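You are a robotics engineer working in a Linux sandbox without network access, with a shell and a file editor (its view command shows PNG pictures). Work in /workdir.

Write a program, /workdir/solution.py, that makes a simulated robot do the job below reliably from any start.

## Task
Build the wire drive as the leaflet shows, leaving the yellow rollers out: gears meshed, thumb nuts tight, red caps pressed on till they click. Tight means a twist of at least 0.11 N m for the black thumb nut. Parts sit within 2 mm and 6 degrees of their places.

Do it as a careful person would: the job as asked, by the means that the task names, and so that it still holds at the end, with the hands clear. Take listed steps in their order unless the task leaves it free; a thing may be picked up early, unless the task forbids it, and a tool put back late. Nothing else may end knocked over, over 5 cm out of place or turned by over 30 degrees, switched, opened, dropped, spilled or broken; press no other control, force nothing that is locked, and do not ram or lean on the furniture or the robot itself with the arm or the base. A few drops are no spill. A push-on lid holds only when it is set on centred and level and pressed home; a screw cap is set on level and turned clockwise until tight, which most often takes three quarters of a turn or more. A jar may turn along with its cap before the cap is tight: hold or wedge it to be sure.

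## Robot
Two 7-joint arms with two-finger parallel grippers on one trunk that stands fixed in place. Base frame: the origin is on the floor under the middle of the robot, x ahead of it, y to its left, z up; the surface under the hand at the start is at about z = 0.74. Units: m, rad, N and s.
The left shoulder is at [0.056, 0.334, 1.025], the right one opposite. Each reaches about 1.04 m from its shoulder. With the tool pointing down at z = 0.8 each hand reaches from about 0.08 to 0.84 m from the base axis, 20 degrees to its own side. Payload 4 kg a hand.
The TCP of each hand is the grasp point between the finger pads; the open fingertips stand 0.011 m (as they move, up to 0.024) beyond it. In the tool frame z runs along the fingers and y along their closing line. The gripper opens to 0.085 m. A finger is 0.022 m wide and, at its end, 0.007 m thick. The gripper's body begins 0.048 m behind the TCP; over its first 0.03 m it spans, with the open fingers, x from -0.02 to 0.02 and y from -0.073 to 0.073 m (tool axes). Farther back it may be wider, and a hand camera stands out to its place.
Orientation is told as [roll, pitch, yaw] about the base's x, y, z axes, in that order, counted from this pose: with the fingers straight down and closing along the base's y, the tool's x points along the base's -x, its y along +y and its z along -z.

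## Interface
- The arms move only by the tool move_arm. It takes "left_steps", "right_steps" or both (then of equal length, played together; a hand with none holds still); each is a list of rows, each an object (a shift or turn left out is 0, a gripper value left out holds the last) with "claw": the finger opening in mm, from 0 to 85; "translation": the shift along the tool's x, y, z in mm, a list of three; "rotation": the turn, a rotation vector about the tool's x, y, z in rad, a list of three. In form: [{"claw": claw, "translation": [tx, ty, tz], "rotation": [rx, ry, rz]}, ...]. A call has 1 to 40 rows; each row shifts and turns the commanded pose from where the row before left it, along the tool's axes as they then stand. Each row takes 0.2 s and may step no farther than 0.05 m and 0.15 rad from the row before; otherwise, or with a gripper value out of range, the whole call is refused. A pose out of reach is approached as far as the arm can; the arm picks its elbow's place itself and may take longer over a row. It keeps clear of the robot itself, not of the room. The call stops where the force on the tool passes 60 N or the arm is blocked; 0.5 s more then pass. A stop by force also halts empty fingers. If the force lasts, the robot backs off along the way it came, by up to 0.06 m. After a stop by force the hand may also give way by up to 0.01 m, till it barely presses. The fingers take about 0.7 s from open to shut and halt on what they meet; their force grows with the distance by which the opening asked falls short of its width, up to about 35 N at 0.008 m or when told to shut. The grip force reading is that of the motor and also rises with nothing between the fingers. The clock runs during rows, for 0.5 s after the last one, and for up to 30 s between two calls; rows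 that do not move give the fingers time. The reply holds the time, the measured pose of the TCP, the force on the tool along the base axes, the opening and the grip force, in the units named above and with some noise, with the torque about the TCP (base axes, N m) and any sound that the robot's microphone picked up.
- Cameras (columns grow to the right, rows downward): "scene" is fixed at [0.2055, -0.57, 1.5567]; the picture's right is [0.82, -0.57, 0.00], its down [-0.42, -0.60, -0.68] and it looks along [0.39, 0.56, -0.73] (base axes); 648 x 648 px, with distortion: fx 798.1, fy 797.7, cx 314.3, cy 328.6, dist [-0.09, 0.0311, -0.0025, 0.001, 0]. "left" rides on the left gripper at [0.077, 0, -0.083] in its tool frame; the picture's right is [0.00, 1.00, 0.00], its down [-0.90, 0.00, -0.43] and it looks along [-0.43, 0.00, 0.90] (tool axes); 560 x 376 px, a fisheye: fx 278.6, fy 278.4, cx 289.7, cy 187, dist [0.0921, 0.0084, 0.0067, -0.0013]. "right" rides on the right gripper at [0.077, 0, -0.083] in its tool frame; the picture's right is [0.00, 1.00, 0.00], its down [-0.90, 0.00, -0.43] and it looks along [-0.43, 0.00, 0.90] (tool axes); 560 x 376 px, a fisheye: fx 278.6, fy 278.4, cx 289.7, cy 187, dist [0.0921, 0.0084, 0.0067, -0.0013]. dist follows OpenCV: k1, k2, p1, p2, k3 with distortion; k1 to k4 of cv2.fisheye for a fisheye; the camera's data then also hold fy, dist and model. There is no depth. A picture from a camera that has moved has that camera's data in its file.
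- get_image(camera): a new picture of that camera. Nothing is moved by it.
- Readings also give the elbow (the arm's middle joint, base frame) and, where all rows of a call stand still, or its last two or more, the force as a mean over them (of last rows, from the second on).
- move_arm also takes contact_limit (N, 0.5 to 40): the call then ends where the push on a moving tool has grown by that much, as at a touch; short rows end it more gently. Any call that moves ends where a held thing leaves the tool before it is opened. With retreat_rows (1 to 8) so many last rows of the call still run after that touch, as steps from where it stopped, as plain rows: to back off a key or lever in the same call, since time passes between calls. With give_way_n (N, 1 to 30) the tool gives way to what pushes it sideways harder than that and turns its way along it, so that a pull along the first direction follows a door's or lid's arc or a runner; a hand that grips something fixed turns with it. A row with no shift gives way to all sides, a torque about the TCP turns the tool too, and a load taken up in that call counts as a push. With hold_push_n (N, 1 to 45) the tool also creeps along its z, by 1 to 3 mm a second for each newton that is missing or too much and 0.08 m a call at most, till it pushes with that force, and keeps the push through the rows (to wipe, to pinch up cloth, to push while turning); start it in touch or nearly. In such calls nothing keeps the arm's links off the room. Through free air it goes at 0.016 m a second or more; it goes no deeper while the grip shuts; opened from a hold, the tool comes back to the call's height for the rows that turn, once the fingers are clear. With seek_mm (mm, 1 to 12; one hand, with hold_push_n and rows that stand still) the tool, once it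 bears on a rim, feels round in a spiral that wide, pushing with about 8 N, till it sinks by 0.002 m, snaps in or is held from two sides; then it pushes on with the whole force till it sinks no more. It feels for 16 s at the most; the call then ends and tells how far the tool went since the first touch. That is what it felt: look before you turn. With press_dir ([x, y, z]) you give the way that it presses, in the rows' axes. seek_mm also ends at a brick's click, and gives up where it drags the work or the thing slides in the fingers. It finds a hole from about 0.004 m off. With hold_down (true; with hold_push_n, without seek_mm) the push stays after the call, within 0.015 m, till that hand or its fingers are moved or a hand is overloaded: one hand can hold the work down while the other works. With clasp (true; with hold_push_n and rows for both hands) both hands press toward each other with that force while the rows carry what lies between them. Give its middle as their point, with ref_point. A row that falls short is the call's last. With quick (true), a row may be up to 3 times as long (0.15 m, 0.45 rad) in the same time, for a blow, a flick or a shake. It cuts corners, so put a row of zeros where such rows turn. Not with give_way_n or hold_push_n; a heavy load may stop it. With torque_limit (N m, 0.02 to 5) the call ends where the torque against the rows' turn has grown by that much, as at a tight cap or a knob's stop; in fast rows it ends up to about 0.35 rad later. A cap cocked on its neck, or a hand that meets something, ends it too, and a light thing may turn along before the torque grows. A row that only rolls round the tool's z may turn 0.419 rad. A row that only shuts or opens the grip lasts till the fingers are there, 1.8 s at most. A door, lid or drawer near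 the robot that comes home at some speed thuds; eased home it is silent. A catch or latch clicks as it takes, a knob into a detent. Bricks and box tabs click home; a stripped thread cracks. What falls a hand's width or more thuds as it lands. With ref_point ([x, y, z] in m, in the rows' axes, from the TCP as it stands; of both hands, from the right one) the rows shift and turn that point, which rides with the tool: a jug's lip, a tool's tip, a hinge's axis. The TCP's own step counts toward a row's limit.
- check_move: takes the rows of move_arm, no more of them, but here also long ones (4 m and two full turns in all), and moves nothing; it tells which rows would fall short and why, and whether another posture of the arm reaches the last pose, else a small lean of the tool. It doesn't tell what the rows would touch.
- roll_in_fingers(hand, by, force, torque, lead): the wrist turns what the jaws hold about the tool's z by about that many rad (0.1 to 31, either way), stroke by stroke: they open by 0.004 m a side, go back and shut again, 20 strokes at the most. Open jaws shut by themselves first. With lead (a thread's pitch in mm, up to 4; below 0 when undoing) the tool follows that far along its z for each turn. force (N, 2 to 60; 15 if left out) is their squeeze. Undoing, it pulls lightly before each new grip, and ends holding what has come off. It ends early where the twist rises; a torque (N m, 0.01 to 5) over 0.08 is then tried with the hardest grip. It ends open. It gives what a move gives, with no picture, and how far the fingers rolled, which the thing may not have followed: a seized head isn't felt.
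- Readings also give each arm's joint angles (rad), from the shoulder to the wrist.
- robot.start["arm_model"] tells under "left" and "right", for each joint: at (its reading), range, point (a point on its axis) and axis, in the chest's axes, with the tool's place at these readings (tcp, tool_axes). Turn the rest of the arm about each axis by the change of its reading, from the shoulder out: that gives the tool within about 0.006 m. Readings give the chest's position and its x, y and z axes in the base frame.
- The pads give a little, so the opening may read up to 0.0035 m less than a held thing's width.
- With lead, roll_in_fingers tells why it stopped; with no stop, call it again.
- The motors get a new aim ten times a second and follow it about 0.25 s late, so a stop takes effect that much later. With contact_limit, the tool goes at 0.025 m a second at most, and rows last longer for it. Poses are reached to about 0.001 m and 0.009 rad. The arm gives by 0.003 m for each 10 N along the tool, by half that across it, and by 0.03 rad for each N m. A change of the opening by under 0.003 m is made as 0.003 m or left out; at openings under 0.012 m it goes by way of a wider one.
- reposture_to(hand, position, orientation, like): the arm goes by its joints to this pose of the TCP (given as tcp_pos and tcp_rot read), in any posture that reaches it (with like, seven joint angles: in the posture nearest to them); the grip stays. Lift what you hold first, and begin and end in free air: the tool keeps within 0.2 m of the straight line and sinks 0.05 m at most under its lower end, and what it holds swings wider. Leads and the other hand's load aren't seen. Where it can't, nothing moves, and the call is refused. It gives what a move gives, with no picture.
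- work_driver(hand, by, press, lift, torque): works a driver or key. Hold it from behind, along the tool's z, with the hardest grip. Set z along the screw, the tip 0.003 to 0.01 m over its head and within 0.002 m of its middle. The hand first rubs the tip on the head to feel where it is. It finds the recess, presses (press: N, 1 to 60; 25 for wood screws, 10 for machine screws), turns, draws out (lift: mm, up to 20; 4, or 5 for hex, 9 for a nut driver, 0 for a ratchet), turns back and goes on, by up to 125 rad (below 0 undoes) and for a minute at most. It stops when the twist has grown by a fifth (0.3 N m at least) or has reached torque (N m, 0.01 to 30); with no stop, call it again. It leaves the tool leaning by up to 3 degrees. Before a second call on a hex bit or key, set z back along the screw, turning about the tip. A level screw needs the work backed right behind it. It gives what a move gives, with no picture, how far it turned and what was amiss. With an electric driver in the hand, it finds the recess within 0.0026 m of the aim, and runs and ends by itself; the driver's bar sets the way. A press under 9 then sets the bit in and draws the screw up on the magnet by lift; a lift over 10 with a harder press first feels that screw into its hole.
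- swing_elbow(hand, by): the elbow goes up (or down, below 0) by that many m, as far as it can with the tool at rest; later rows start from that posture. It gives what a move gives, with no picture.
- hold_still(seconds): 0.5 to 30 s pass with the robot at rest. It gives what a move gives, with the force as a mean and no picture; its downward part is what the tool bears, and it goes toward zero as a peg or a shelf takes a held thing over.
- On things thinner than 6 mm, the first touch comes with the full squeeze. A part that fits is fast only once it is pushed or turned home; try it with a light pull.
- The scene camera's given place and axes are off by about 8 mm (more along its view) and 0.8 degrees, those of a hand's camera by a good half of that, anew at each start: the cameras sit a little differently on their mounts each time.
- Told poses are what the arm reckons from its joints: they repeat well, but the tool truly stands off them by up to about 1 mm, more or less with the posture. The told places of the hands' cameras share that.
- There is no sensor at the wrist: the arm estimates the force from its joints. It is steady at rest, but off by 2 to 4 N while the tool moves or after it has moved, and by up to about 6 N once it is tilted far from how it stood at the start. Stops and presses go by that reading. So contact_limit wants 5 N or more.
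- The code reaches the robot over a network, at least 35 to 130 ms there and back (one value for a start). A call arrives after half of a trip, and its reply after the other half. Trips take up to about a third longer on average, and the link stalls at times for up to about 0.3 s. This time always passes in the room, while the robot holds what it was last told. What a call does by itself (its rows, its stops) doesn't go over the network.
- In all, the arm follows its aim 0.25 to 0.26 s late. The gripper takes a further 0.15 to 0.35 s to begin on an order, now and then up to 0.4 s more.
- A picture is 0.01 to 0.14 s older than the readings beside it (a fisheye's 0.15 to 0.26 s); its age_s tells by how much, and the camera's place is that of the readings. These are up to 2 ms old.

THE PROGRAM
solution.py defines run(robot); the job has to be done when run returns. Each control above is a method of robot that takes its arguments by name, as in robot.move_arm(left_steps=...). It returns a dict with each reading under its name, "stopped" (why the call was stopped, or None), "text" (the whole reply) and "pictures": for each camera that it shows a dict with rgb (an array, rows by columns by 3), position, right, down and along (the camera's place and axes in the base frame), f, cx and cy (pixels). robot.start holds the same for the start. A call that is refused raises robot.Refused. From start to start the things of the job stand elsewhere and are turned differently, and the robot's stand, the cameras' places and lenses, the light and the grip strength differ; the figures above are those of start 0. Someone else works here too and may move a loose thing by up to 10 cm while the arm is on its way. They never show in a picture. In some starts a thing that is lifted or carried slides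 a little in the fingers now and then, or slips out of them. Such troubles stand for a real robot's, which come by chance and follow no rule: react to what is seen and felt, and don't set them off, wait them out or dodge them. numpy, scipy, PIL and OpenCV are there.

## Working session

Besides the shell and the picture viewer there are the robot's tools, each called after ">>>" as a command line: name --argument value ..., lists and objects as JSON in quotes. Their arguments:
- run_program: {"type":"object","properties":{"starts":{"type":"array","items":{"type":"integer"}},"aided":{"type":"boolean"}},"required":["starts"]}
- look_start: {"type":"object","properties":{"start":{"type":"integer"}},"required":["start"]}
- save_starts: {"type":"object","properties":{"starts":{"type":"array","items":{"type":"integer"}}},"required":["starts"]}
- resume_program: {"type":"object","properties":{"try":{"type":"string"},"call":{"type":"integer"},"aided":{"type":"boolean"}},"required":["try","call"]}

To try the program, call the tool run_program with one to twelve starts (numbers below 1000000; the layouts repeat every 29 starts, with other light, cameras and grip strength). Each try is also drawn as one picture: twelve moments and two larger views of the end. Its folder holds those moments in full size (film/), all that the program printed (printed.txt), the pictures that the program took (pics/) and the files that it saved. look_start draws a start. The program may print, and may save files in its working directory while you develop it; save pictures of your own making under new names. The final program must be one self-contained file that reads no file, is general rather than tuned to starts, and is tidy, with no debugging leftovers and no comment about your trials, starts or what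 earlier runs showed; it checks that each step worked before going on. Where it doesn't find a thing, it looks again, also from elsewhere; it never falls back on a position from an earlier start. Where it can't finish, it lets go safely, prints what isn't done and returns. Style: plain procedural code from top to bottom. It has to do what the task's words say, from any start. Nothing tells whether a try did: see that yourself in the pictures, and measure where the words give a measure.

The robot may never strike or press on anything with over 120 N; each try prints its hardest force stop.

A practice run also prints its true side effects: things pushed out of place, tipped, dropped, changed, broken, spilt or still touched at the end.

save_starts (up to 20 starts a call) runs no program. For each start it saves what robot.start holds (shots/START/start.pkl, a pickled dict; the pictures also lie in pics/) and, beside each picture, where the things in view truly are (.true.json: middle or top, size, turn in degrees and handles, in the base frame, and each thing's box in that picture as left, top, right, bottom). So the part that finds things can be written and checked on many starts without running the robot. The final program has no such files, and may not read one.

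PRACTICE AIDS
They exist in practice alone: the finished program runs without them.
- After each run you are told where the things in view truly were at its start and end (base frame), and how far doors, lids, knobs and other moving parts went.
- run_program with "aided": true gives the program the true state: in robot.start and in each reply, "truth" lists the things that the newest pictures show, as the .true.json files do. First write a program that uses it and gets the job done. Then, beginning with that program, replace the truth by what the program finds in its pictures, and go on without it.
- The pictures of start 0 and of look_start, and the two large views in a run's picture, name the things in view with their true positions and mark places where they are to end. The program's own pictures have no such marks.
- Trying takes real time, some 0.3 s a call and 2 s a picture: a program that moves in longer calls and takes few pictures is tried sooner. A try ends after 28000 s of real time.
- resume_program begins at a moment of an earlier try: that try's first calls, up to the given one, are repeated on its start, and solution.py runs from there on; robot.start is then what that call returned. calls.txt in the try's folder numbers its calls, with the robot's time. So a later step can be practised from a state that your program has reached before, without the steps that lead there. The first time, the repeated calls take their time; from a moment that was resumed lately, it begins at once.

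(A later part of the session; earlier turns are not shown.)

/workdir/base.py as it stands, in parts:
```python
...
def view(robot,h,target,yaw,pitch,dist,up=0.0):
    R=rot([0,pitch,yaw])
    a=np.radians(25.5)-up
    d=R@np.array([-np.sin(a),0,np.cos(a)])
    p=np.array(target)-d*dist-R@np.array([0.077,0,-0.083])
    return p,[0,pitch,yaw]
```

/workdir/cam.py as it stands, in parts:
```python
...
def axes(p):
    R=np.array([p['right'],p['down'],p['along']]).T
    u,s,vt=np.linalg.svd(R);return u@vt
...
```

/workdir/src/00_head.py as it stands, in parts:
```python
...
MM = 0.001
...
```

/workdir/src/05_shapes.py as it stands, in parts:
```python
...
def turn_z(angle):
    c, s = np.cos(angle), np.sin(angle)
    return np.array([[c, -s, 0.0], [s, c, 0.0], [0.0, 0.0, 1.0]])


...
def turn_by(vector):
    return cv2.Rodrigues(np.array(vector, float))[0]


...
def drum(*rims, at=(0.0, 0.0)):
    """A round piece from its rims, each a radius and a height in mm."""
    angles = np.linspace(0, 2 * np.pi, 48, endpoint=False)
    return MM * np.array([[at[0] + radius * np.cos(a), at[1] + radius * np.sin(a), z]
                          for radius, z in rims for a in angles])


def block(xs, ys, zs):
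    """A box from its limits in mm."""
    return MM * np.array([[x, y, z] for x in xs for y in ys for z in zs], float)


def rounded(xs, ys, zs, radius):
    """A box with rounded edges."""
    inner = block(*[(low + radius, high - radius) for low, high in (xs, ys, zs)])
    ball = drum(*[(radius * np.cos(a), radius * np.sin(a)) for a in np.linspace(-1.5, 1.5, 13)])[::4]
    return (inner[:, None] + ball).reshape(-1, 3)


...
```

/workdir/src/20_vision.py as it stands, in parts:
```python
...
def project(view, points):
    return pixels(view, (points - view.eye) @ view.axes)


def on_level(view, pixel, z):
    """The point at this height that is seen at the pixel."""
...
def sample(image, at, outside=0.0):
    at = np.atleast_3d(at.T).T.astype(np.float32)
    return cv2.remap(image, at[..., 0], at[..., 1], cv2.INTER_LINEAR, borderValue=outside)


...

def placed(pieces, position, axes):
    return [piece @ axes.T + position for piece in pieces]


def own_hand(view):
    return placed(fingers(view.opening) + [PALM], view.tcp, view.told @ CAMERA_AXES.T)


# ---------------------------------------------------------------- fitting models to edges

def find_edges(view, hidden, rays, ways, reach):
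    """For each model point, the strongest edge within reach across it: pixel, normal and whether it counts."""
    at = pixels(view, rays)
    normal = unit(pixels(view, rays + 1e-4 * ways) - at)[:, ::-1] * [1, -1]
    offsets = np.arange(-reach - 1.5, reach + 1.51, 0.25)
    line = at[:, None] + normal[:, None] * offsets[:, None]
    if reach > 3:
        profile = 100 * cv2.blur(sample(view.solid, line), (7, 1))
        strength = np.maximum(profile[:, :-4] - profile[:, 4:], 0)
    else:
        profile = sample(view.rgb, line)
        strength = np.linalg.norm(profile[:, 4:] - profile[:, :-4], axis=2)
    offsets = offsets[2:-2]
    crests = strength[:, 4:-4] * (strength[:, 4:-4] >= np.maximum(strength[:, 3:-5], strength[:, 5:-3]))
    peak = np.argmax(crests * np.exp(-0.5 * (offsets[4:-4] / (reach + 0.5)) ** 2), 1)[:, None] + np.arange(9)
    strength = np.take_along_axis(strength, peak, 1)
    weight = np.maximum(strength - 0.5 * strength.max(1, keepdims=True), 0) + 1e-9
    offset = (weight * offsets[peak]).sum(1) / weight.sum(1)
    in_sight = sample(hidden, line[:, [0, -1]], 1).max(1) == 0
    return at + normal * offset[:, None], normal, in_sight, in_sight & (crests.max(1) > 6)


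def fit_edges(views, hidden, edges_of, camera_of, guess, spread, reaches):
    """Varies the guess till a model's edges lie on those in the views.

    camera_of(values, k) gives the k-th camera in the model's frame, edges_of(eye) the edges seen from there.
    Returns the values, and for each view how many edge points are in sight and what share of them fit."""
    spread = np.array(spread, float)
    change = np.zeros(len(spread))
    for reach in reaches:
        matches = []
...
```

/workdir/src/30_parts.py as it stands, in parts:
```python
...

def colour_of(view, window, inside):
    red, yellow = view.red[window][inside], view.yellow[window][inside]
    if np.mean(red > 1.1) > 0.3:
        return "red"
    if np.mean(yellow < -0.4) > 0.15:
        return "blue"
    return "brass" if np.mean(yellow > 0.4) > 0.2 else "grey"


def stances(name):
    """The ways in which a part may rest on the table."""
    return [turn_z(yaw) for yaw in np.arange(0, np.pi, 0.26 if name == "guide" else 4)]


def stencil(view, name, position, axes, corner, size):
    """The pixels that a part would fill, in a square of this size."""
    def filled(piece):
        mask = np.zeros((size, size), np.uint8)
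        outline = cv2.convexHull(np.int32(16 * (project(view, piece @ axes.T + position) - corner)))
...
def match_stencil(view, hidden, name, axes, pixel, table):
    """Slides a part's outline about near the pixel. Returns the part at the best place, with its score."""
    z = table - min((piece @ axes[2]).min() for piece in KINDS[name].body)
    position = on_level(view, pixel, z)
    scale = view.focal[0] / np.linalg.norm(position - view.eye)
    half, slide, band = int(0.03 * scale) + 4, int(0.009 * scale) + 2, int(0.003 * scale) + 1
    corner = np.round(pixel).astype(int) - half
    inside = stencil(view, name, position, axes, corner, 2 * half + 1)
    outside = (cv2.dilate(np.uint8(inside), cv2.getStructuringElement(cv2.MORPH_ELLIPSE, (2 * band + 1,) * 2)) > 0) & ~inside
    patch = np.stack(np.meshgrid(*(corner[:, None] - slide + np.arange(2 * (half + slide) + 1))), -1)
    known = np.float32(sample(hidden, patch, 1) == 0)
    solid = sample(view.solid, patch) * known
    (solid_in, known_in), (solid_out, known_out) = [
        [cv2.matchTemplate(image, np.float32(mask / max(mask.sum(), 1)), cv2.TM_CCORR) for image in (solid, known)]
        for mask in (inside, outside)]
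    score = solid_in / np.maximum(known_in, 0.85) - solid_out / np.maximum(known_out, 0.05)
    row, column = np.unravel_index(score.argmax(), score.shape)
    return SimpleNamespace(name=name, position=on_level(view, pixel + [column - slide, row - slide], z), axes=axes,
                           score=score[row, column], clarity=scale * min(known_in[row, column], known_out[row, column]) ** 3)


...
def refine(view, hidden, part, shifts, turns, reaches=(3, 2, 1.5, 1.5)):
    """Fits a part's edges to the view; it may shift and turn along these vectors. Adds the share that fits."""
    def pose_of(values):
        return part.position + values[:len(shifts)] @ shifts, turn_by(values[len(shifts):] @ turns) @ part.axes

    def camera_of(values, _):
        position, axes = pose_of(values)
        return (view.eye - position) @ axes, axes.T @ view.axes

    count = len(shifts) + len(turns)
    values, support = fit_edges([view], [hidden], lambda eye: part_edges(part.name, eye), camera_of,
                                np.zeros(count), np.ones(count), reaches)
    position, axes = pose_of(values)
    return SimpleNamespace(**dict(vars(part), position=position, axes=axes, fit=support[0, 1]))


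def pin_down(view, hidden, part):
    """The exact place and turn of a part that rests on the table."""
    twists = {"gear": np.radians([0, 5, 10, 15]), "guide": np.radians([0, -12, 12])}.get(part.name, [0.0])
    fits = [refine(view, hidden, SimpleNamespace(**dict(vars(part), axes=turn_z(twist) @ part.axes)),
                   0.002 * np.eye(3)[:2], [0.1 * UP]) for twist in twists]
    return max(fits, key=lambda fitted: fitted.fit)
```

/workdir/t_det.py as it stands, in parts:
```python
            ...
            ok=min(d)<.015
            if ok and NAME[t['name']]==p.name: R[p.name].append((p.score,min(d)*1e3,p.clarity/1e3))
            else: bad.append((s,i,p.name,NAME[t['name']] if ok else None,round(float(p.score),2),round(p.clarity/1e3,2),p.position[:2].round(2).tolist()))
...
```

```bash
cd /workdir && python3 - <<'E'
s=open('src/05_shapes.py').read()
a=s.index('PALM = ')
s=s[:a]+'''def placed(pieces, position, axes):
    return [piece @ axes.T + position for piece in pieces]


def turn_of(axes):
    return np.arctan2(axes[1, 0], axes[0, 0])


def changed(thing, **changes):
    return SimpleNamespace(**{**vars(thing), **changes})


PALM = np.vstack([block((-20, 20), (-42, 42), (-60,)), block((-38, 38), (-42, 42), (-82, -125))])
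WRIST = [block((35, 97), (-25, 25), (-78, -200)), block((-70, 45), (-45, 45), (-122, -300))]

# The fixture, measured from the middle of the plate's top. The pinion is on the near side, at -x.
PLATE = rounded((-59.6, 49.8), (-69.8, 69.8), (-9.5, 0), 3.8)
PINION = MM * np.array([-34.0, 0.0, 4.0])
UNDER_PLATE = [block((-67, 67), (-65, 65), (-46, -41)), block((-52, 52), (-45, 45), (-46, -9)),
               block((45, 91), (-17, 17), (-40, -6))]
ON_PLATE = ([drum((18, 0), (18, 8.1), at=(-34, 0)), drum((5, 8), (5, 12.5), at=(-34, 0)),
             block((-5, 5), (-9, 9), (0, 8)), block((-2, 2), (-7, 7), (8, 17.5))]
            + [block((-6, 6), (55 * side, 67 * side), (0, 21)) for side in (1, -1)]
            + [block((-3, 3), (49 * side, 55 * side), (11, 17)) for side in (1, -1)]
            + [block((-5, 5), (67 * side, 77 * side), (9, 19)) for side in (1, -1)]
            + [drum((4.8, 0), (4.8, 20), (3, 29), at=(x, y)) for x in (-18, 18) for y in (-30, 30)])


def kind(colour, width, height, grip, body, rims=(), bore=0, period=0):
    """Sizes in mm. The grip is the height of the fingertips over the foot; the origin is the part's middle."""
    middle = np.array([0.0, 0.0, MM * height / 2])
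    return SimpleNamespace(colour=colour, width=MM * width, height=MM * height, grip=MM * grip, period=period,
                           body=[piece - middle for piece in body], rims=[rim - middle for rim in rims],
                           bore=[drum((bore, z)) - middle for z in (0, height) if bore])


def roller(colour):
    return kind(colour, 35.6, 12, 3.5, [drum((17.3, 0), (17.8, 0.5), (17.8, 11.5), (17.3, 12))],
                [drum((17.3, 12)), drum((9.85, 12))], bore=9.6)


KINDS = {
    "gear": kind("grey", 18.7, 20, 10.5, [drum((18, 0), (18, 8)), drum((9.35, 8), (9.35, 19.1), (8.45, 20))],
                 [drum((8.45, 20)), drum((5, 20))], period=np.pi / 9),
    "blue roller": roller("blue"),
    "black roller": roller("grey"),
    "yellow roller": roller("brass"),
    "guide": kind("brass", 12, 28, 16, [block((-9.8, 9.8), (-5.85, 5.85), (0, 28))],
                  [block((-9.8, 9.8), (-5.85, 5.85), (28,))], period=np.pi),
    "thumb nut": kind("grey", 24, 26, 17, [drum((11.75, 0), (11.75, 24.5), (10.6, 26))]),
    "cap": kind("red", 23, 12, 3.5, [drum((11.6, 0), (11.6, 10.5), (10.1, 12))]),
}

# The leaflet's steps: the part, its place, the height of its foot when it is home and when it is just set on (mm).
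STEPS = [(name, x, y, home, set_on)
         for name, x, ys, home, set_on in [("gear", -18, (30, -30), 0, 0), ("gear", 18, (30, -30), 0, 0),
                                           ("blue roller", -18, (30, -30), 8, 8), ("black roller", 18, (30, -30), 8, 8),
                                           ("guide", 0, (0,), 8, 8), ("thumb nut", -18, (30, -30), 20.8, 27.3),
                                           ("cap", 18, (30, -30), 20.8, 21.8)] for y in ys]
'''
open('src/05_shapes.py','w').write(s)
s=open('src/20_vision.py').read()
a=s.index('def placed(');b=s.index('def own_hand')
s=s[:a]+s[b:]
s+='''

def sight_plate(view, hidden, plate):
    """The plate as this one view shows it, free of the arm's own small errors; None if it doesn't fit."""
    frame = turn_z(plate[3])

    def camera_of(values, _):
        return (view.eye - plate[:3] - values[:3]) @ frame, frame.T @ view.axes @ turn_by(values[3:])

    values, support = fit_edges([view], [hidden], plate_edges, camera_of, np.zeros(6),
                                [0.001] * 3 + [0.0007] * 3, (3, 2, 1.5, 1.5))
    return plate + np.r_[values[:3], 0] if support[0, 0] > 40 and support[0, 1] > 0.5 else None
'''
open('src/20_vision.py','w').write(s)
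s=open('src/30_parts.py').read()
a=s.index('def colour_of');b=s.index('def stances')
s=s[:a]+'''def colour_of(view, window, inside):
    red, yellow = view.red[window][inside], view.yellow[window][inside]
    if np.percentile(yellow, 80) > 0.3:
        return "brass"
    if np.percentile(red, 70) > 0.6:
        return "red"
    return "blue" if np.percentile(yellow, 20) < -0.42 and np.percentile(red, 30) < 0.08 else "grey"


def hub_contrast(view, position):
    """How much brighter a gear's hub at about this place would be than its bore."""
    tops = position + MM * np.stack([*np.mgrid[-3:3.1:0.5, -3:3.1:0.5].reshape(2, -1), np.full(169, 10)], 1)
    ring, bore = [np.log(sample(view.rgb, project(view, tops[:, None] + drum((radius, 0))[::2])).mean(2) + 10)
                  for radius in (6.8, 3)]
    return (np.percentile(ring, 20, axis=1) - np.median(bore, axis=1)).max()


'''+s[b:]
s=s.replace('''    return SimpleNamespace(name=name, position=on_level(view, pixel + [column - slide, row - slide], z), axes=axes,
                           score=score[row, column], clarity=scale * min(known_in[row, column], known_out[row, column]) ** 3)
''','''    position = on_level(view, pixel + [column - slide, row - slide], z)
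    bonus = 0.15 * min(hub_contrast(view, position), 1) - 0.12 if name == "gear" else 0
    return SimpleNamespace(name=name, position=position, axes=axes, score=score[row, column] + bonus,
                           clarity=MM * scale * min(known_in[row, column], known_out[row, column]) ** 3)
''')
s=s.replace('19.72]','19.85]')
s=s.replace('SimpleNamespace(**dict(vars(part), position=position, axes=axes, fit=support[0, 1]))','changed(part, position=position, axes=axes, fit=support[0, 1])')
s=s.replace('SimpleNamespace(**dict(vars(part), axes=turn_z(twist) @ part.axes))','changed(part, axes=turn_z(twist) @ part.axes)')
open('src/30_parts.py','w').write(s)
E
sed -i 's/p.clarity\/1e3/p.clarity/g; s/round(p.clarity,2)/round(float(p.clarity),2)/; s/\[:25\]/[:14]/' t_det.py; python3 t_det.py 12
```

```text
0.16581992684947372
gear 702 518 score [0.54 0.62 0.71 0.81] err [1.26 2.66 4.38 5.75] far [0.56 0.6  0.76] [1.91 4.42 6.32]
cap 382 251 score [0.7  0.77 0.79 0.84] err [1.01 1.92 3.45 4.05] far [0.52 0.59 0.78] [1.68 3.22 6.25]
thumb nut 394 287 score [0.62 0.66 0.73 0.8 ] err [0.96 2.18 3.88 4.58] far [0.54 0.58 0.75] [1.95 4.71 7.54]
black roller 340 269 score [0.53 0.6  0.65 0.72] err [1.02 2.27 3.75 4.06] far [0.51 0.6  0.71] [1.75 3.1  5.68]
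blue roller 343 237 score [0.52 0.55 0.62 0.71] err [1.16 2.36 4.22 5.16] far [0.52 0.57 0.69] [2.09 3.48 4.77]
yellow roller 228 154 score [0.5  0.51 0.55 0.64] err [1.27 2.51 3.48 3.85] far [0.51 0.54 0.65] [1.94 4.45 6.58]
guide 151 101 score [0.52 0.57 0.66 0.8 ] err [1.02 2.13 3.65 4.06] far [0.52 0.63 0.73] [ 2.12  5.92 10.66]
Counter({('black roller', 'gear'): 35, ('thumb nut', 'gear'): 33, ('black roller', 'yellow roller'): 25, ('thumb nut', 'black roller'): 20, ('guide', 'yellow roller'): 15, ('thumb nut', None): 14, ('guide', None): 13, ('gear', 'black roller'): 11, ('black roller', None): 9, ('thumb nut', 'yellow roller'): 3, ('gear', 'yellow roller'): 2, ('yellow roller', None): 2, ('black roller', 'blue roller'): 1, ('black roller', 'thumb nut'): 1, ('yellow roller', 'guide'): 1, ('blue roller', None): 1, ('thumb nut', 'guide'): 1, ('gear', 'thumb nut'): 1})
Counter({('black roller', 'yellow roller'): 15, ('black roller', 'gear'): 10, ('gear', 'black roller'): 3, ('gear', 'yellow roller'): 2, ('guide', 'yellow roller'): 1, ('thumb nut', 'guide'): 1, ('thumb nut', 'yellow roller'): 1})
(22, 12, 'black roller', 'gear', 0.78, 0.77, [0.75, 0.33])
(20, 5, 'black roller', 'gear', 0.75, 0.86, [0.46, 0.13])
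(2, 3, 'black roller', 'gear', 0.74, 0.8, [0.73, 0.17])
(5, 3, 'black roller', 'yellow roller', 0.74, 0.84, [0.6, -0.22])
(5, 12, 'black roller', 'gear', 0.74, 0.9, [0.65, 0.21])
(28, 5, 'black roller', 'gear', 0.74, 0.76, [0.7, 0.25])
(2, 5, 'black roller', 'gear', 0.73, 0.75, [0.73, 0.17])
(7, 5, 'black roller', 'gear', 0.73, 0.8, [0.7, 0.16])
(28, 12, 'black roller', 'gear', 0.73, 0.86, [0.7, 0.24])
(7, 3, 'black roller', 'gear', 0.72, 0.85, [0.71, 0.16])
(1, 5, 'black roller', 'gear', 0.71, 0.75, [0.64, 0.31])
(5, 33, 'black roller', 'yellow roller', 0.7, 0.76, [0.53, -0.22])
(9, 13, 'gear', 'black roller', 0.7, 1.35, [0.53, -0.03])
(3, 8, 'black roller', 'yellow roller', 0.69, 0.78, [0.54, -0.17])
```

```bash
cd /workdir && ls && cat build.py && cat src/00_head.py src/05_shapes.py src/10_motion.py
```

```text
ba0.py
ba1.pkl
ba1.py
ba1_good.pkl
ba1f.pkl
ba1f.py
ba1t.pkl
ba1t.py
base.py
build.py
cal.pkl
cam.py
data.py
edge.py
exp_base.py
lib.py
mont.py
o1.txt
o2.txt
pics
runs
shots
show.py
side.py
solution.py
src
start0
stats.py
t_cal.py
t_det.py
t_dim.py
t_hand.py
t_ref.py
t_stat.py
truthlib.py
v
import sys,glob
parts=sys.argv[1:]
open('solution.py','w').write('\n\n'.join(open(p).read() for p in parts))
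from types import SimpleNamespace

import cv2
import numpy as np
from scipy.ndimage import uniform_filter1d
from scipy.spatial.transform import Rotation

MM = 0.001
HANDS = ("left", "right")
SIDE = {"left": 1.0, "right": -1.0}
DOWN = np.diag([-1.0, 1.0, -1.0])
UP = np.array([0.0, 0.0, 1.0])
CAMERA_IN_TOOL = np.array([0.077, 0.0, -0.083])
CAMERA_AXES = np.array([[0.0, -0.90255, -0.43059], [1.0, 0.0, 0.0], [0.0, -0.43059, 0.90255]])
WRIST_TO_TCP = 0.3095
REACH = 0.715
TABLE_GUESS = 0.74
PLATE_HEIGHT = 0.046


class Trouble(Exception):
    """A step that could not be done."""
# ---------------------------------------------------------------- shapes
# A shape is a list of convex pieces, each given by its corner points, from the bottom up.

def turn_z(angle):
    c, s = np.cos(angle), np.sin(angle)
    return np.array([[c, -s, 0.0], [s, c, 0.0], [0.0, 0.0, 1.0]])


def turn_y(angle):
    c, s = np.cos(angle), np.sin(angle)
    return np.array([[c, 0.0, s], [0.0, 1.0, 0.0], [-s, 0.0, c]])


def turn_by(vector):
    return cv2.Rodrigues(np.array(vector, float))[0]


def wrap(angle, period=2 * np.pi):
    return (angle + period / 2) % period - period / 2


def unit(vectors):
    return vectors / (np.linalg.norm(vectors, axis=-1, keepdims=True) + 1e-12)


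def drum(*rims, at=(0.0, 0.0)):
    """A round piece from its rims, each a radius and a height in mm."""
    angles = np.linspace(0, 2 * np.pi, 48, endpoint=False)
    return MM * np.array([[at[0] + radius * np.cos(a), at[1] + radius * np.sin(a), z]
                          for radius, z in rims for a in angles])


def block(xs, ys, zs):
    """A box from its limits in mm."""
    return MM * np.array([[x, y, z] for x in xs for y in ys for z in zs], float)


def rounded(xs, ys, zs, radius):
    """A box with rounded edges."""
    inner = block(*[(low + radius, high - radius) for low, high in (xs, ys, zs)])
    ball = drum(*[(radius * np.cos(a), radius * np.sin(a)) for a in np.linspace(-1.5, 1.5, 13)])[::4]
    return (inner[:, None] + ball).reshape(-1, 3)


def fingertip(opening):
    """How far the fingertips stand beyond the TCP; the linkage carries them out as they shut."""
    return np.sqrt(0.0575 ** 2 - (opening / 2 - 0.0056) ** 2) - 0.033


def fingers(opening):
    """Pads, knuckles and links, in the tool's frame."""
    y, z = opening / 2 / MM, fingertip(opening) / MM
    sections = [(11, [(y, z), (y + 7.5, z), (y + 14, z - 26), (y + 14, z - 38), (y, z - 38)]),
                (14, [(y + 2, z - 36), (y + 30, z - 44), (y + 33, z - 54), (66, -92), (30, -88)]),
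                (20, [(y + 1, z - 38), (y + 14, z - 38), (y + 16, z - 48), (22, -84), (6, -80)])]
    return [MM * np.array([[x, side * across, along] for x in (-half, half) for across, along in corners])
            for half, corners in sections for side in (-1, 1)]


def placed(pieces, position, axes):
    return [piece @ axes.T + position for piece in pieces]


def turn_of(axes):
    return np.arctan2(axes[1, 0], axes[0, 0])


def changed(thing, **changes):
    return SimpleNamespace(**{**vars(thing), **changes})


PALM = np.vstack([block((-20, 20), (-42, 42), (-60,)), block((-38, 38), (-42, 42), (-82, -125))])
WRIST = [block((35, 97), (-25, 25), (-78, -200)), block((-70, 45), (-45, 45), (-122, -300))]

# The fixture, measured from the middle of the plate's top. The pinion is on the near side, at -x.
PLATE = rounded((-59.6, 49.8), (-69.8, 69.8), (-9.5, 0), 3.8)
PINION = MM * np.array([-34.0, 0.0, 4.0])
UNDER_PLATE = [block((-67, 67), (-65, 65), (-46, -41)), block((-52, 52), (-45, 45), (-46, -9)),
               block((45, 91), (-17, 17), (-40, -6))]
ON_PLATE = ([drum((18, 0), (18, 8.1), at=(-34, 0)), drum((5, 8), (5, 12.5), at=(-34, 0)),
             block((-5, 5), (-9, 9), (0, 8)), block((-2, 2), (-7, 7), (8, 17.5))]
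            + [block((-6, 6), (55 * side, 67 * side), (0, 21)) for side in (1, -1)]
            + [block((-3, 3), (49 * side, 55 * side), (11, 17)) for side in (1, -1)]
            + [block((-5, 5), (67 * side, 77 * side), (9, 19)) for side in (1, -1)]
            + [drum((4.8, 0), (4.8, 20), (3, 29), at=(x, y)) for x in (-18, 18) for y in (-30, 30)])


def kind(colour, width, height, grip, body, rims=(), bore=0, period=0):
    """Sizes in mm. The grip is the height of the fingertips over the foot; the origin is the part's middle."""
    middle = np.array([0.0, 0.0, MM * height / 2])
    return SimpleNamespace(colour=colour, width=MM * width, height=MM * height, grip=MM * grip, period=period,
                           body=[piece - middle for piece in body], rims=[rim - middle for rim in rims],
                           bore=[drum((bore, z)) - middle for z in (0, height) if bore])


def roller(colour):
    return kind(colour, 35.6, 12, 3.5, [drum((17.3, 0), (17.8, 0.5), (17.8, 11.5), (17.3, 12))],
                [drum((17.3, 12)), drum((9.85, 12))], bore=9.6)


KINDS = {
    "gear": kind("grey", 18.7, 20, 10.5, [drum((18, 0), (18, 8)), drum((9.35, 8), (9.35, 19.1), (8.45, 20))],
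                 [drum((8.45, 20)), drum((5, 20))], period=np.pi / 9),
    "blue roller": roller("blue"),
    "black roller": roller("grey"),
    "yellow roller": roller("brass"),
    "guide": kind("brass", 12, 28, 16, [block((-9.8, 9.8), (-5.85, 5.85), (0, 28))],
                  [block((-9.8, 9.8), (-5.85, 5.85), (28,))], period=np.pi),
    "thumb nut": kind("grey", 24, 26, 17, [drum((11.75, 0), (11.75, 24.5), (10.6, 26))]),
    "cap": kind("red", 23, 12, 3.5, [drum((11.6, 0), (11.6, 10.5), (10.1, 12))]),
}

# The leaflet's steps: the part, its place, the height of its foot when it is home and when it is just set on (mm).
STEPS = [(name, x, y, home, set_on)
         for name, x, ys, home, set_on in [("gear", -18, (30, -30), 0, 0), ("gear", 18, (30, -30), 0, 0),
                                           ("blue roller", -18, (30, -30), 8, 8), ("black roller", 18, (30, -30), 8, 8),
                                           ("guide", 0, (0,), 8, 8), ("thumb nut", -18, (30, -30), 20.8, 27.3),
                                           ("cap", 18, (30, -30), 20.8, 21.8)] for y in ys]
# ---------------------------------------------------------------- moving the arms
# A pose is [x, y, z, yaw, lean] of the TCP. The yaw is not wrapped, so that it also tells
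# how far the wrist is wound up. The lean turns the tool about the closing line of its fingers.

def tool_axes(pose):
    return turn_z(pose[3]) @ turn_y(pose[4]) @ DOWN


def raised(pose, by):
    return pose + np.array([0.0, 0.0, by, 0.0, 0.0])


def at_height(pose, z):
    return raised(pose, z - pose[2])


def shoulder(hand):
    return np.array([0.06, 0.33 * SIDE[hand], 1.025])


def azimuth(hand, point):
    return np.arctan2(point[1] - shoulder(hand)[1], point[0] - shoulder(hand)[0])


def yaw_at(hand, point, winding):
    """The yaw at which the wrist is wound by this much away from the end of its last joint."""
    return azimuth(hand, point) + SIDE[hand] * winding


def stretch(hand, pose):
    return np.linalg.norm(pose[:3] - tool_axes(pose)[:, 2] * WRIST_TO_TCP - shoulder(hand))


def within_reach(hand, pose):
    """The pose, drawn in toward the shoulder as far as is needed."""
    pose = np.array(pose, float)
    while stretch(hand, pose) > REACH:
        away = pose[:2] - shoulder(hand)[:2]
        pose[:2] -= 0.002 * away / np.linalg.norm(away)
    return pose


def measured(bot, hand):
    axes = Rotation.from_euler("xyz", bot.read[hand + "_tcp_rot"]).as_matrix() @ DOWN
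    return np.array(bot.read[hand + "_tcp_pos"], float), axes


def follow_reading(bot, hand, share):
    """Draws the program's copy of the commanded pose toward the measured one."""
    arm = bot.arm[hand]
    position, axes = measured(bot, hand)
    arm.position = arm.position + share * (position - arm.position)
    arm.axes = arm.axes @ Rotation.from_rotvec(share * Rotation.from_matrix(arm.axes.T @ axes).as_rotvec()).as_matrix()
    if share == 1:
        _, lean, yaw = bot.read[hand + "_tcp_rot"]
        arm.pose = np.array([*position, arm.pose[3] + wrap(yaw - arm.pose[3]), lean])


def move(bot, hand, *goals, pace=0.04, claw=None, rest=0, **options):
    """Goes through the poses in straight lines. True if the last one was reached."""
    arm = bot.arm[hand]
    rows = []
    for goal in goals:
        goal, start = np.array(goal, float), arm.pose
        steps = max(np.linalg.norm((goal - start)[:3]) / pace, np.linalg.norm((goal - start)[3:]) / 0.125)
        for share in np.linspace(0, 1, int(np.ceil(max(steps, 1) - 1e-6)) + 1)[1:]:
            pose = start + share * (goal - start)
            axes = tool_axes(pose)
            rows.append({"translation": (1000 * (pose[:3] - arm.position) @ arm.axes).tolist(),
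                         "rotation": Rotation.from_matrix(arm.axes.T @ axes).as_rotvec().tolist()})
            arm.position, arm.axes = pose[:3], axes
        arm.pose = goal
    rows += [{"translation": [0.0, 0.0, 0.0]} for _ in range(rest)]
    if claw is not None:
        rows[0]["claw"] = 1000 * claw
    for first in range(0, len(rows), 40):
        bot.read = bot.robot.move_arm(**{hand + "_steps": rows[first:first + 40]}, **options)
        if bot.read["stopped"]:
            break
    arrived = not bot.read["stopped"] and np.linalg.norm(measured(bot, hand)[0] - arm.pose[:3]) < 0.004
    follow_reading(bot, hand, 0.4 if arrived else 1)
    return arrived


def set_claw(bot, hand, opening):
    bot.read = bot.robot.move_arm(**{hand + "_steps": [{"claw": 1000 * max(opening, 0.0)}]})
    return bot.read[hand + "_grip_width"]


def rest_pose(hand):
    return np.array([0.36, 0.32 * SIDE[hand], 1.0, 0.8 * SIDE[hand], 0.0])


def reset_posture(bot, hand):
    """Takes the arm to its resting place, elbow up and a little out, and the wrist unwound."""
    pose = rest_pose(hand)
    bot.read = bot.robot.reposture_to(hand=hand, position=pose[:3].tolist(), orientation=[0.0, 0.0, pose[3]],
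                                      like=[-0.4, 0.15, -0.5, 1.95, 0.1, 1.1, 2.2])
    bot.arm[hand].pose = pose
    follow_reading(bot, hand, 1)
```

```bash
cd /workdir && cat src/20_vision.py
```

```text
# ---------------------------------------------------------------- cameras

def make_view(picture, tcp, opening, mount):
    """A picture with what is known of it. Its map 'solid' is 0 on the green mat and 1 on all else."""
    rgb = picture["rgb"].astype(np.float32)
    level = np.log(cv2.GaussianBlur(rgb, (0, 0), 0.7) + 6)
    green, yellow = level[..., 1] - level[..., 0], level[..., 1] - level[..., 2]
    on_mat = green > np.percentile(green, 60)
    red, yellow = np.median(green[on_mat]) - green, yellow - np.median(yellow[on_mat])
    strange = np.max([red, -0.45 * yellow, 0.3 * yellow, (rgb[..., 1] - 230) / 80], 0)
    solid = np.clip(2 * strange / np.maximum(cv2.dilate(strange, np.ones((5, 5), np.uint8)), 0.24) - 0.5, 0, 1)
    told = np.array([picture["right"], picture["down"], picture["along"]], float).T
    view = SimpleNamespace(rgb=rgb, red=red, yellow=yellow, solid=solid, tcp=np.array(tcp, float), opening=opening,
                           told=Rotation.from_matrix(told).as_matrix(), dist=picture["dist"],
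                           focal=np.array([picture["f"], picture["fy"]]), centre=np.array([picture["cx"], picture["cy"]]))
    view.eye, view.axes = camera(view, mount)
    return view


def camera(view, mount):
    """The camera's place and axes. The mount is its offset from the TCP and its turn, in the told axes."""
    return view.tcp + view.told @ mount[:3], view.told @ turn_by(mount[3:])


def bend(view, angle):
    return np.polyval([*view.dist[::-1], 1.0], angle * angle)


def pixels(view, rays):
    across = np.linalg.norm(rays[..., :2], axis=-1, keepdims=True) + 1e-12
    angle = np.arctan2(across, rays[..., 2:])
    return view.centre + view.focal * rays[..., :2] / across * angle * bend(view, np.minimum(angle, 1.5))


def project(view, points):
    return pixels(view, (points - view.eye) @ view.axes)


def on_level(view, pixel, z):
    """The point at this height that is seen at the pixel."""
    flat = (pixel - view.centre) / view.focal
    angle = radius = np.linalg.norm(flat) + 1e-12
    for _ in range(12):
        angle = radius / bend(view, angle)
    ray = view.axes @ [*(flat / radius * np.sin(angle)), np.cos(angle)]
    return view.eye + ray * (z - view.eye[2]) / min(ray[2], -1e-3)


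def sample(image, at, outside=0.0):
    at = np.atleast_3d(at.T).T.astype(np.float32)
    return cv2.remap(image, at[..., 0], at[..., 1], cv2.INTER_LINEAR, borderValue=outside)


def contour(piece, eye, step):
    """Points along the outline of a convex piece as it is seen from the eye, and the way along it."""
    along = unit(piece.mean(0) - eye)
    across = unit(np.cross(along, [0.6, 0.8, 0.0]))
    seen = (piece - eye) @ np.array([across, np.cross(along, across), along]).T
    corners = piece[cv2.convexHull((seen[:, :2] / seen[:, 2:]).astype(np.float32), returnPoints=False).ravel()]
    corners = np.vstack([corners, corners[:1]])
    run = np.r_[0, np.cumsum(np.linalg.norm(np.diff(corners, axis=0), axis=1))]
    points = np.stack([np.interp(np.arange(0, run[-1], step), run, column) for column in corners.T], 1)
    return points, unit(np.roll(points, -1, 0) - np.roll(points, 1, 0))


def cover(view, pieces, margin=0):
    """The pixels that these pieces hide."""
    mask = np.zeros(view.solid.shape, np.uint8)
    for piece in pieces:
        cv2.fillPoly(mask, [np.round(project(view, contour(piece, view.eye, 0.003)[0])).astype(np.int32)], 1)
    return cv2.dilate(mask, cv2.getStructuringElement(cv2.MORPH_ELLIPSE, (2 * margin + 1,) * 2))


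def own_hand(view):
    return placed(fingers(view.opening) + [PALM], view.tcp, view.told @ CAMERA_AXES.T)


# ---------------------------------------------------------------- fitting models to edges

def find_edges(view, hidden, rays, ways, reach):
    """For each model point, the strongest edge within reach across it: pixel, normal and whether it counts."""
    at = pixels(view, rays)
    normal = unit(pixels(view, rays + 1e-4 * ways) - at)[:, ::-1] * [1, -1]
    offsets = np.arange(-reach - 1.5, reach + 1.51, 0.25)
    line = at[:, None] + normal[:, None] * offsets[:, None]
    if reach > 3:
        profile = 100 * cv2.blur(sample(view.solid, line), (7, 1))
        strength = np.maximum(profile[:, :-4] - profile[:, 4:], 0)
    else:
        profile = sample(view.rgb, line)
        strength = np.linalg.norm(profile[:, 4:] - profile[:, :-4], axis=2)
    offsets = offsets[2:-2]
    crests = strength[:, 4:-4] * (strength[:, 4:-4] >= np.maximum(strength[:, 3:-5], strength[:, 5:-3]))
    peak = np.argmax(crests * np.exp(-0.5 * (offsets[4:-4] / (reach + 0.5)) ** 2), 1)[:, None] + np.arange(9)
    strength = np.take_along_axis(strength, peak, 1)
    weight = np.maximum(strength - 0.5 * strength.max(1, keepdims=True), 0) + 1e-9
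    offset = (weight * offsets[peak]).sum(1) / weight.sum(1)
    in_sight = sample(hidden, line[:, [0, -1]], 1).max(1) == 0
    return at + normal * offset[:, None], normal, in_sight, in_sight & (crests.max(1) > 6)


def fit_edges(views, hidden, edges_of, camera_of, guess, spread, reaches):
    """Varies the guess till a model's edges lie on those in the views.

    camera_of(values, k) gives the k-th camera in the model's frame, edges_of(eye) the edges seen from there.
    Returns the values, and for each view how many edge points are in sight and what share of them fit."""
    spread = np.array(spread, float)
    change = np.zeros(len(spread))
    for reach in reaches:
        matches = []
        for k, view in enumerate(views):
            eye, axes = camera_of(guess + change * spread, k)
            points, ways = edges_of(eye)
            matches.append((points, *find_edges(view, hidden[k], (points - eye) @ axes, ways @ axes, reach)))

        def misfits(trial):
            for k, (points, target, normal, _, _) in enumerate(matches):
                eye, axes = camera_of(guess + trial * spread, k)
                yield ((pixels(views[k], (points - eye) @ axes) - target) * normal).sum(1)

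        misfit = np.concatenate(list(misfits(change)))
        slopes = np.stack([np.concatenate(list(misfits(change + 0.01 * step))) - misfit
                           for step in np.eye(len(change))], 1) / 0.01
        counts = np.concatenate([match[4] for match in matches])
        step = np.zeros(len(change))
        for scale in (reach, reach / 2, reach / 4, reach / 4, reach / 4):
            weighted = slopes.T * (counts / (1 + ((misfit + slopes @ step) / scale) ** 2) / max(1.0, reach / 3) ** 2)
            step = -np.linalg.solve(weighted @ slopes + np.eye(len(change)), weighted @ misfit + change)
        change = change + step
    support = [(match[3].sum(), (match[4] & (abs(misfit) < 0.8)).sum() / max(match[3].sum(), 1))
               for match, misfit in zip(matches, misfits(change))]
    return guess + change * spread, np.array(support)


def tooth_phase(view, image, hidden, centre, radius, count):
    """The direction of a tooth, from the ripple of the image round a wheel, and how strong that ripple is."""
    angles = np.linspace(0, 2 * np.pi, 360, endpoint=False)
    at = project(view, centre + radius * np.stack([np.cos(angles), np.sin(angles), 0 * angles], 1))
    values, in_sight = sample(image, at)[0], sample(hidden, at, 1)[0] == 0
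    ripple = (values - uniform_filter1d(values, 360 // count, mode="wrap")) * np.exp(1j * count * angles)
    ripple = (ripple * in_sight).sum() / max(in_sight.sum(), 60)
    return np.angle(ripple) / count, 2 * abs(ripple)


# ---------------------------------------------------------------- the plate

def spot_plate(view):
    """The likeliest place of a slab with a brass wheel on it: score and [x, y, z, yaw]."""
    cell, half = 0.003, 30
    z = TABLE_GUESS + PLATE_HEIGHT
    grid = np.stack(np.broadcast_arrays(np.arange(0.1, 1.0, cell)[:, None], np.arange(-0.6, 0.6, cell), z), -1)
    at = project(view, grid)
    known = 1 - sample(cover(view, own_hand(view), 15), at, 1).astype(np.float32)
    brass = np.clip(sample(view.yellow, at) / 0.3, 0, 1) * sample(view.solid, at) * known
    grey = (2 * sample(view.solid, at) - 1) * known - brass
    near = cell * np.stack([*np.mgrid[-half:half + 1, -half:half + 1], np.zeros((2 * half + 1,) * 2)], -1)
    best = (0.0, None)
    for yaw in np.radians(np.arange(-180, 180, 6)):
        local = near @ turn_z(yaw)
        beyond = np.maximum(local - PLATE.max(0), PLATE.min(0) - local)[..., :2].max(-1)
        wheel = np.linalg.norm((local - PINION)[..., :2], axis=-1) < 0.015
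        slab, round_it = (beyond < 0) & ~wheel, (beyond > 0) & (beyond < 0.012)
        score = (np.maximum(cv2.matchTemplate(grey, np.float32(slab / slab.sum() - round_it / round_it.sum()), cv2.TM_CCORR), 0)
                 * cv2.matchTemplate(brass, np.float32(wheel / wheel.sum()), cv2.TM_CCORR))
        i, j = np.unravel_index(score.argmax(), score.shape)
        if score[i, j] > best[0]:
            best = (score[i, j], np.array([*grid[i + half, j + half], yaw]))
    return best


def plate_edges(eye):
    return contour(PLATE, eye, 0.003)


def calibrate(views, plate, mount, reaches):
    """Finds the plate and the camera's true mount together, from views of the plate from all round."""
    def camera_of(values, k):
        eye, axes = camera(views[k], values[4:10])
        play = values[10 + 6 * k:16 + 6 * k]
        frame = turn_z(values[3])
        return (eye + play[:3] - values[:3]) @ frame, frame.T @ axes @ turn_by(play[3:])

    hidden = [cover(view, own_hand(view), 14) for view in views]
    spread = [0.02, 0.02, 0.01, 0.1] + [0.008] * 3 + [0.012] * 3 + ([0.0003] * 3 + [0.001] * 3) * len(views)
    values, support = fit_edges(views, hidden, plate_edges, camera_of, np.r_[plate, mount, np.zeros(6 * len(views))],
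                                spread, reaches)
    for view in views:
        view.eye, view.axes = camera(view, values[4:10])
    return values[:4], values[4:10], support, values[10:].reshape(-1, 6)


def sight_plate(view, hidden, plate):
    """The plate as this one view shows it, free of the arm's own small errors; None if it doesn't fit."""
    frame = turn_z(plate[3])

    def camera_of(values, _):
        return (view.eye - plate[:3] - values[:3]) @ frame, frame.T @ view.axes @ turn_by(values[3:])

    values, support = fit_edges([view], [hidden], plate_edges, camera_of, np.zeros(6),
                                [0.001] * 3 + [0.0007] * 3, (3, 2, 1.5, 1.5))
    return plate + np.r_[values[:3], 0] if support[0, 0] > 40 and support[0, 1] > 0.5 else None
```

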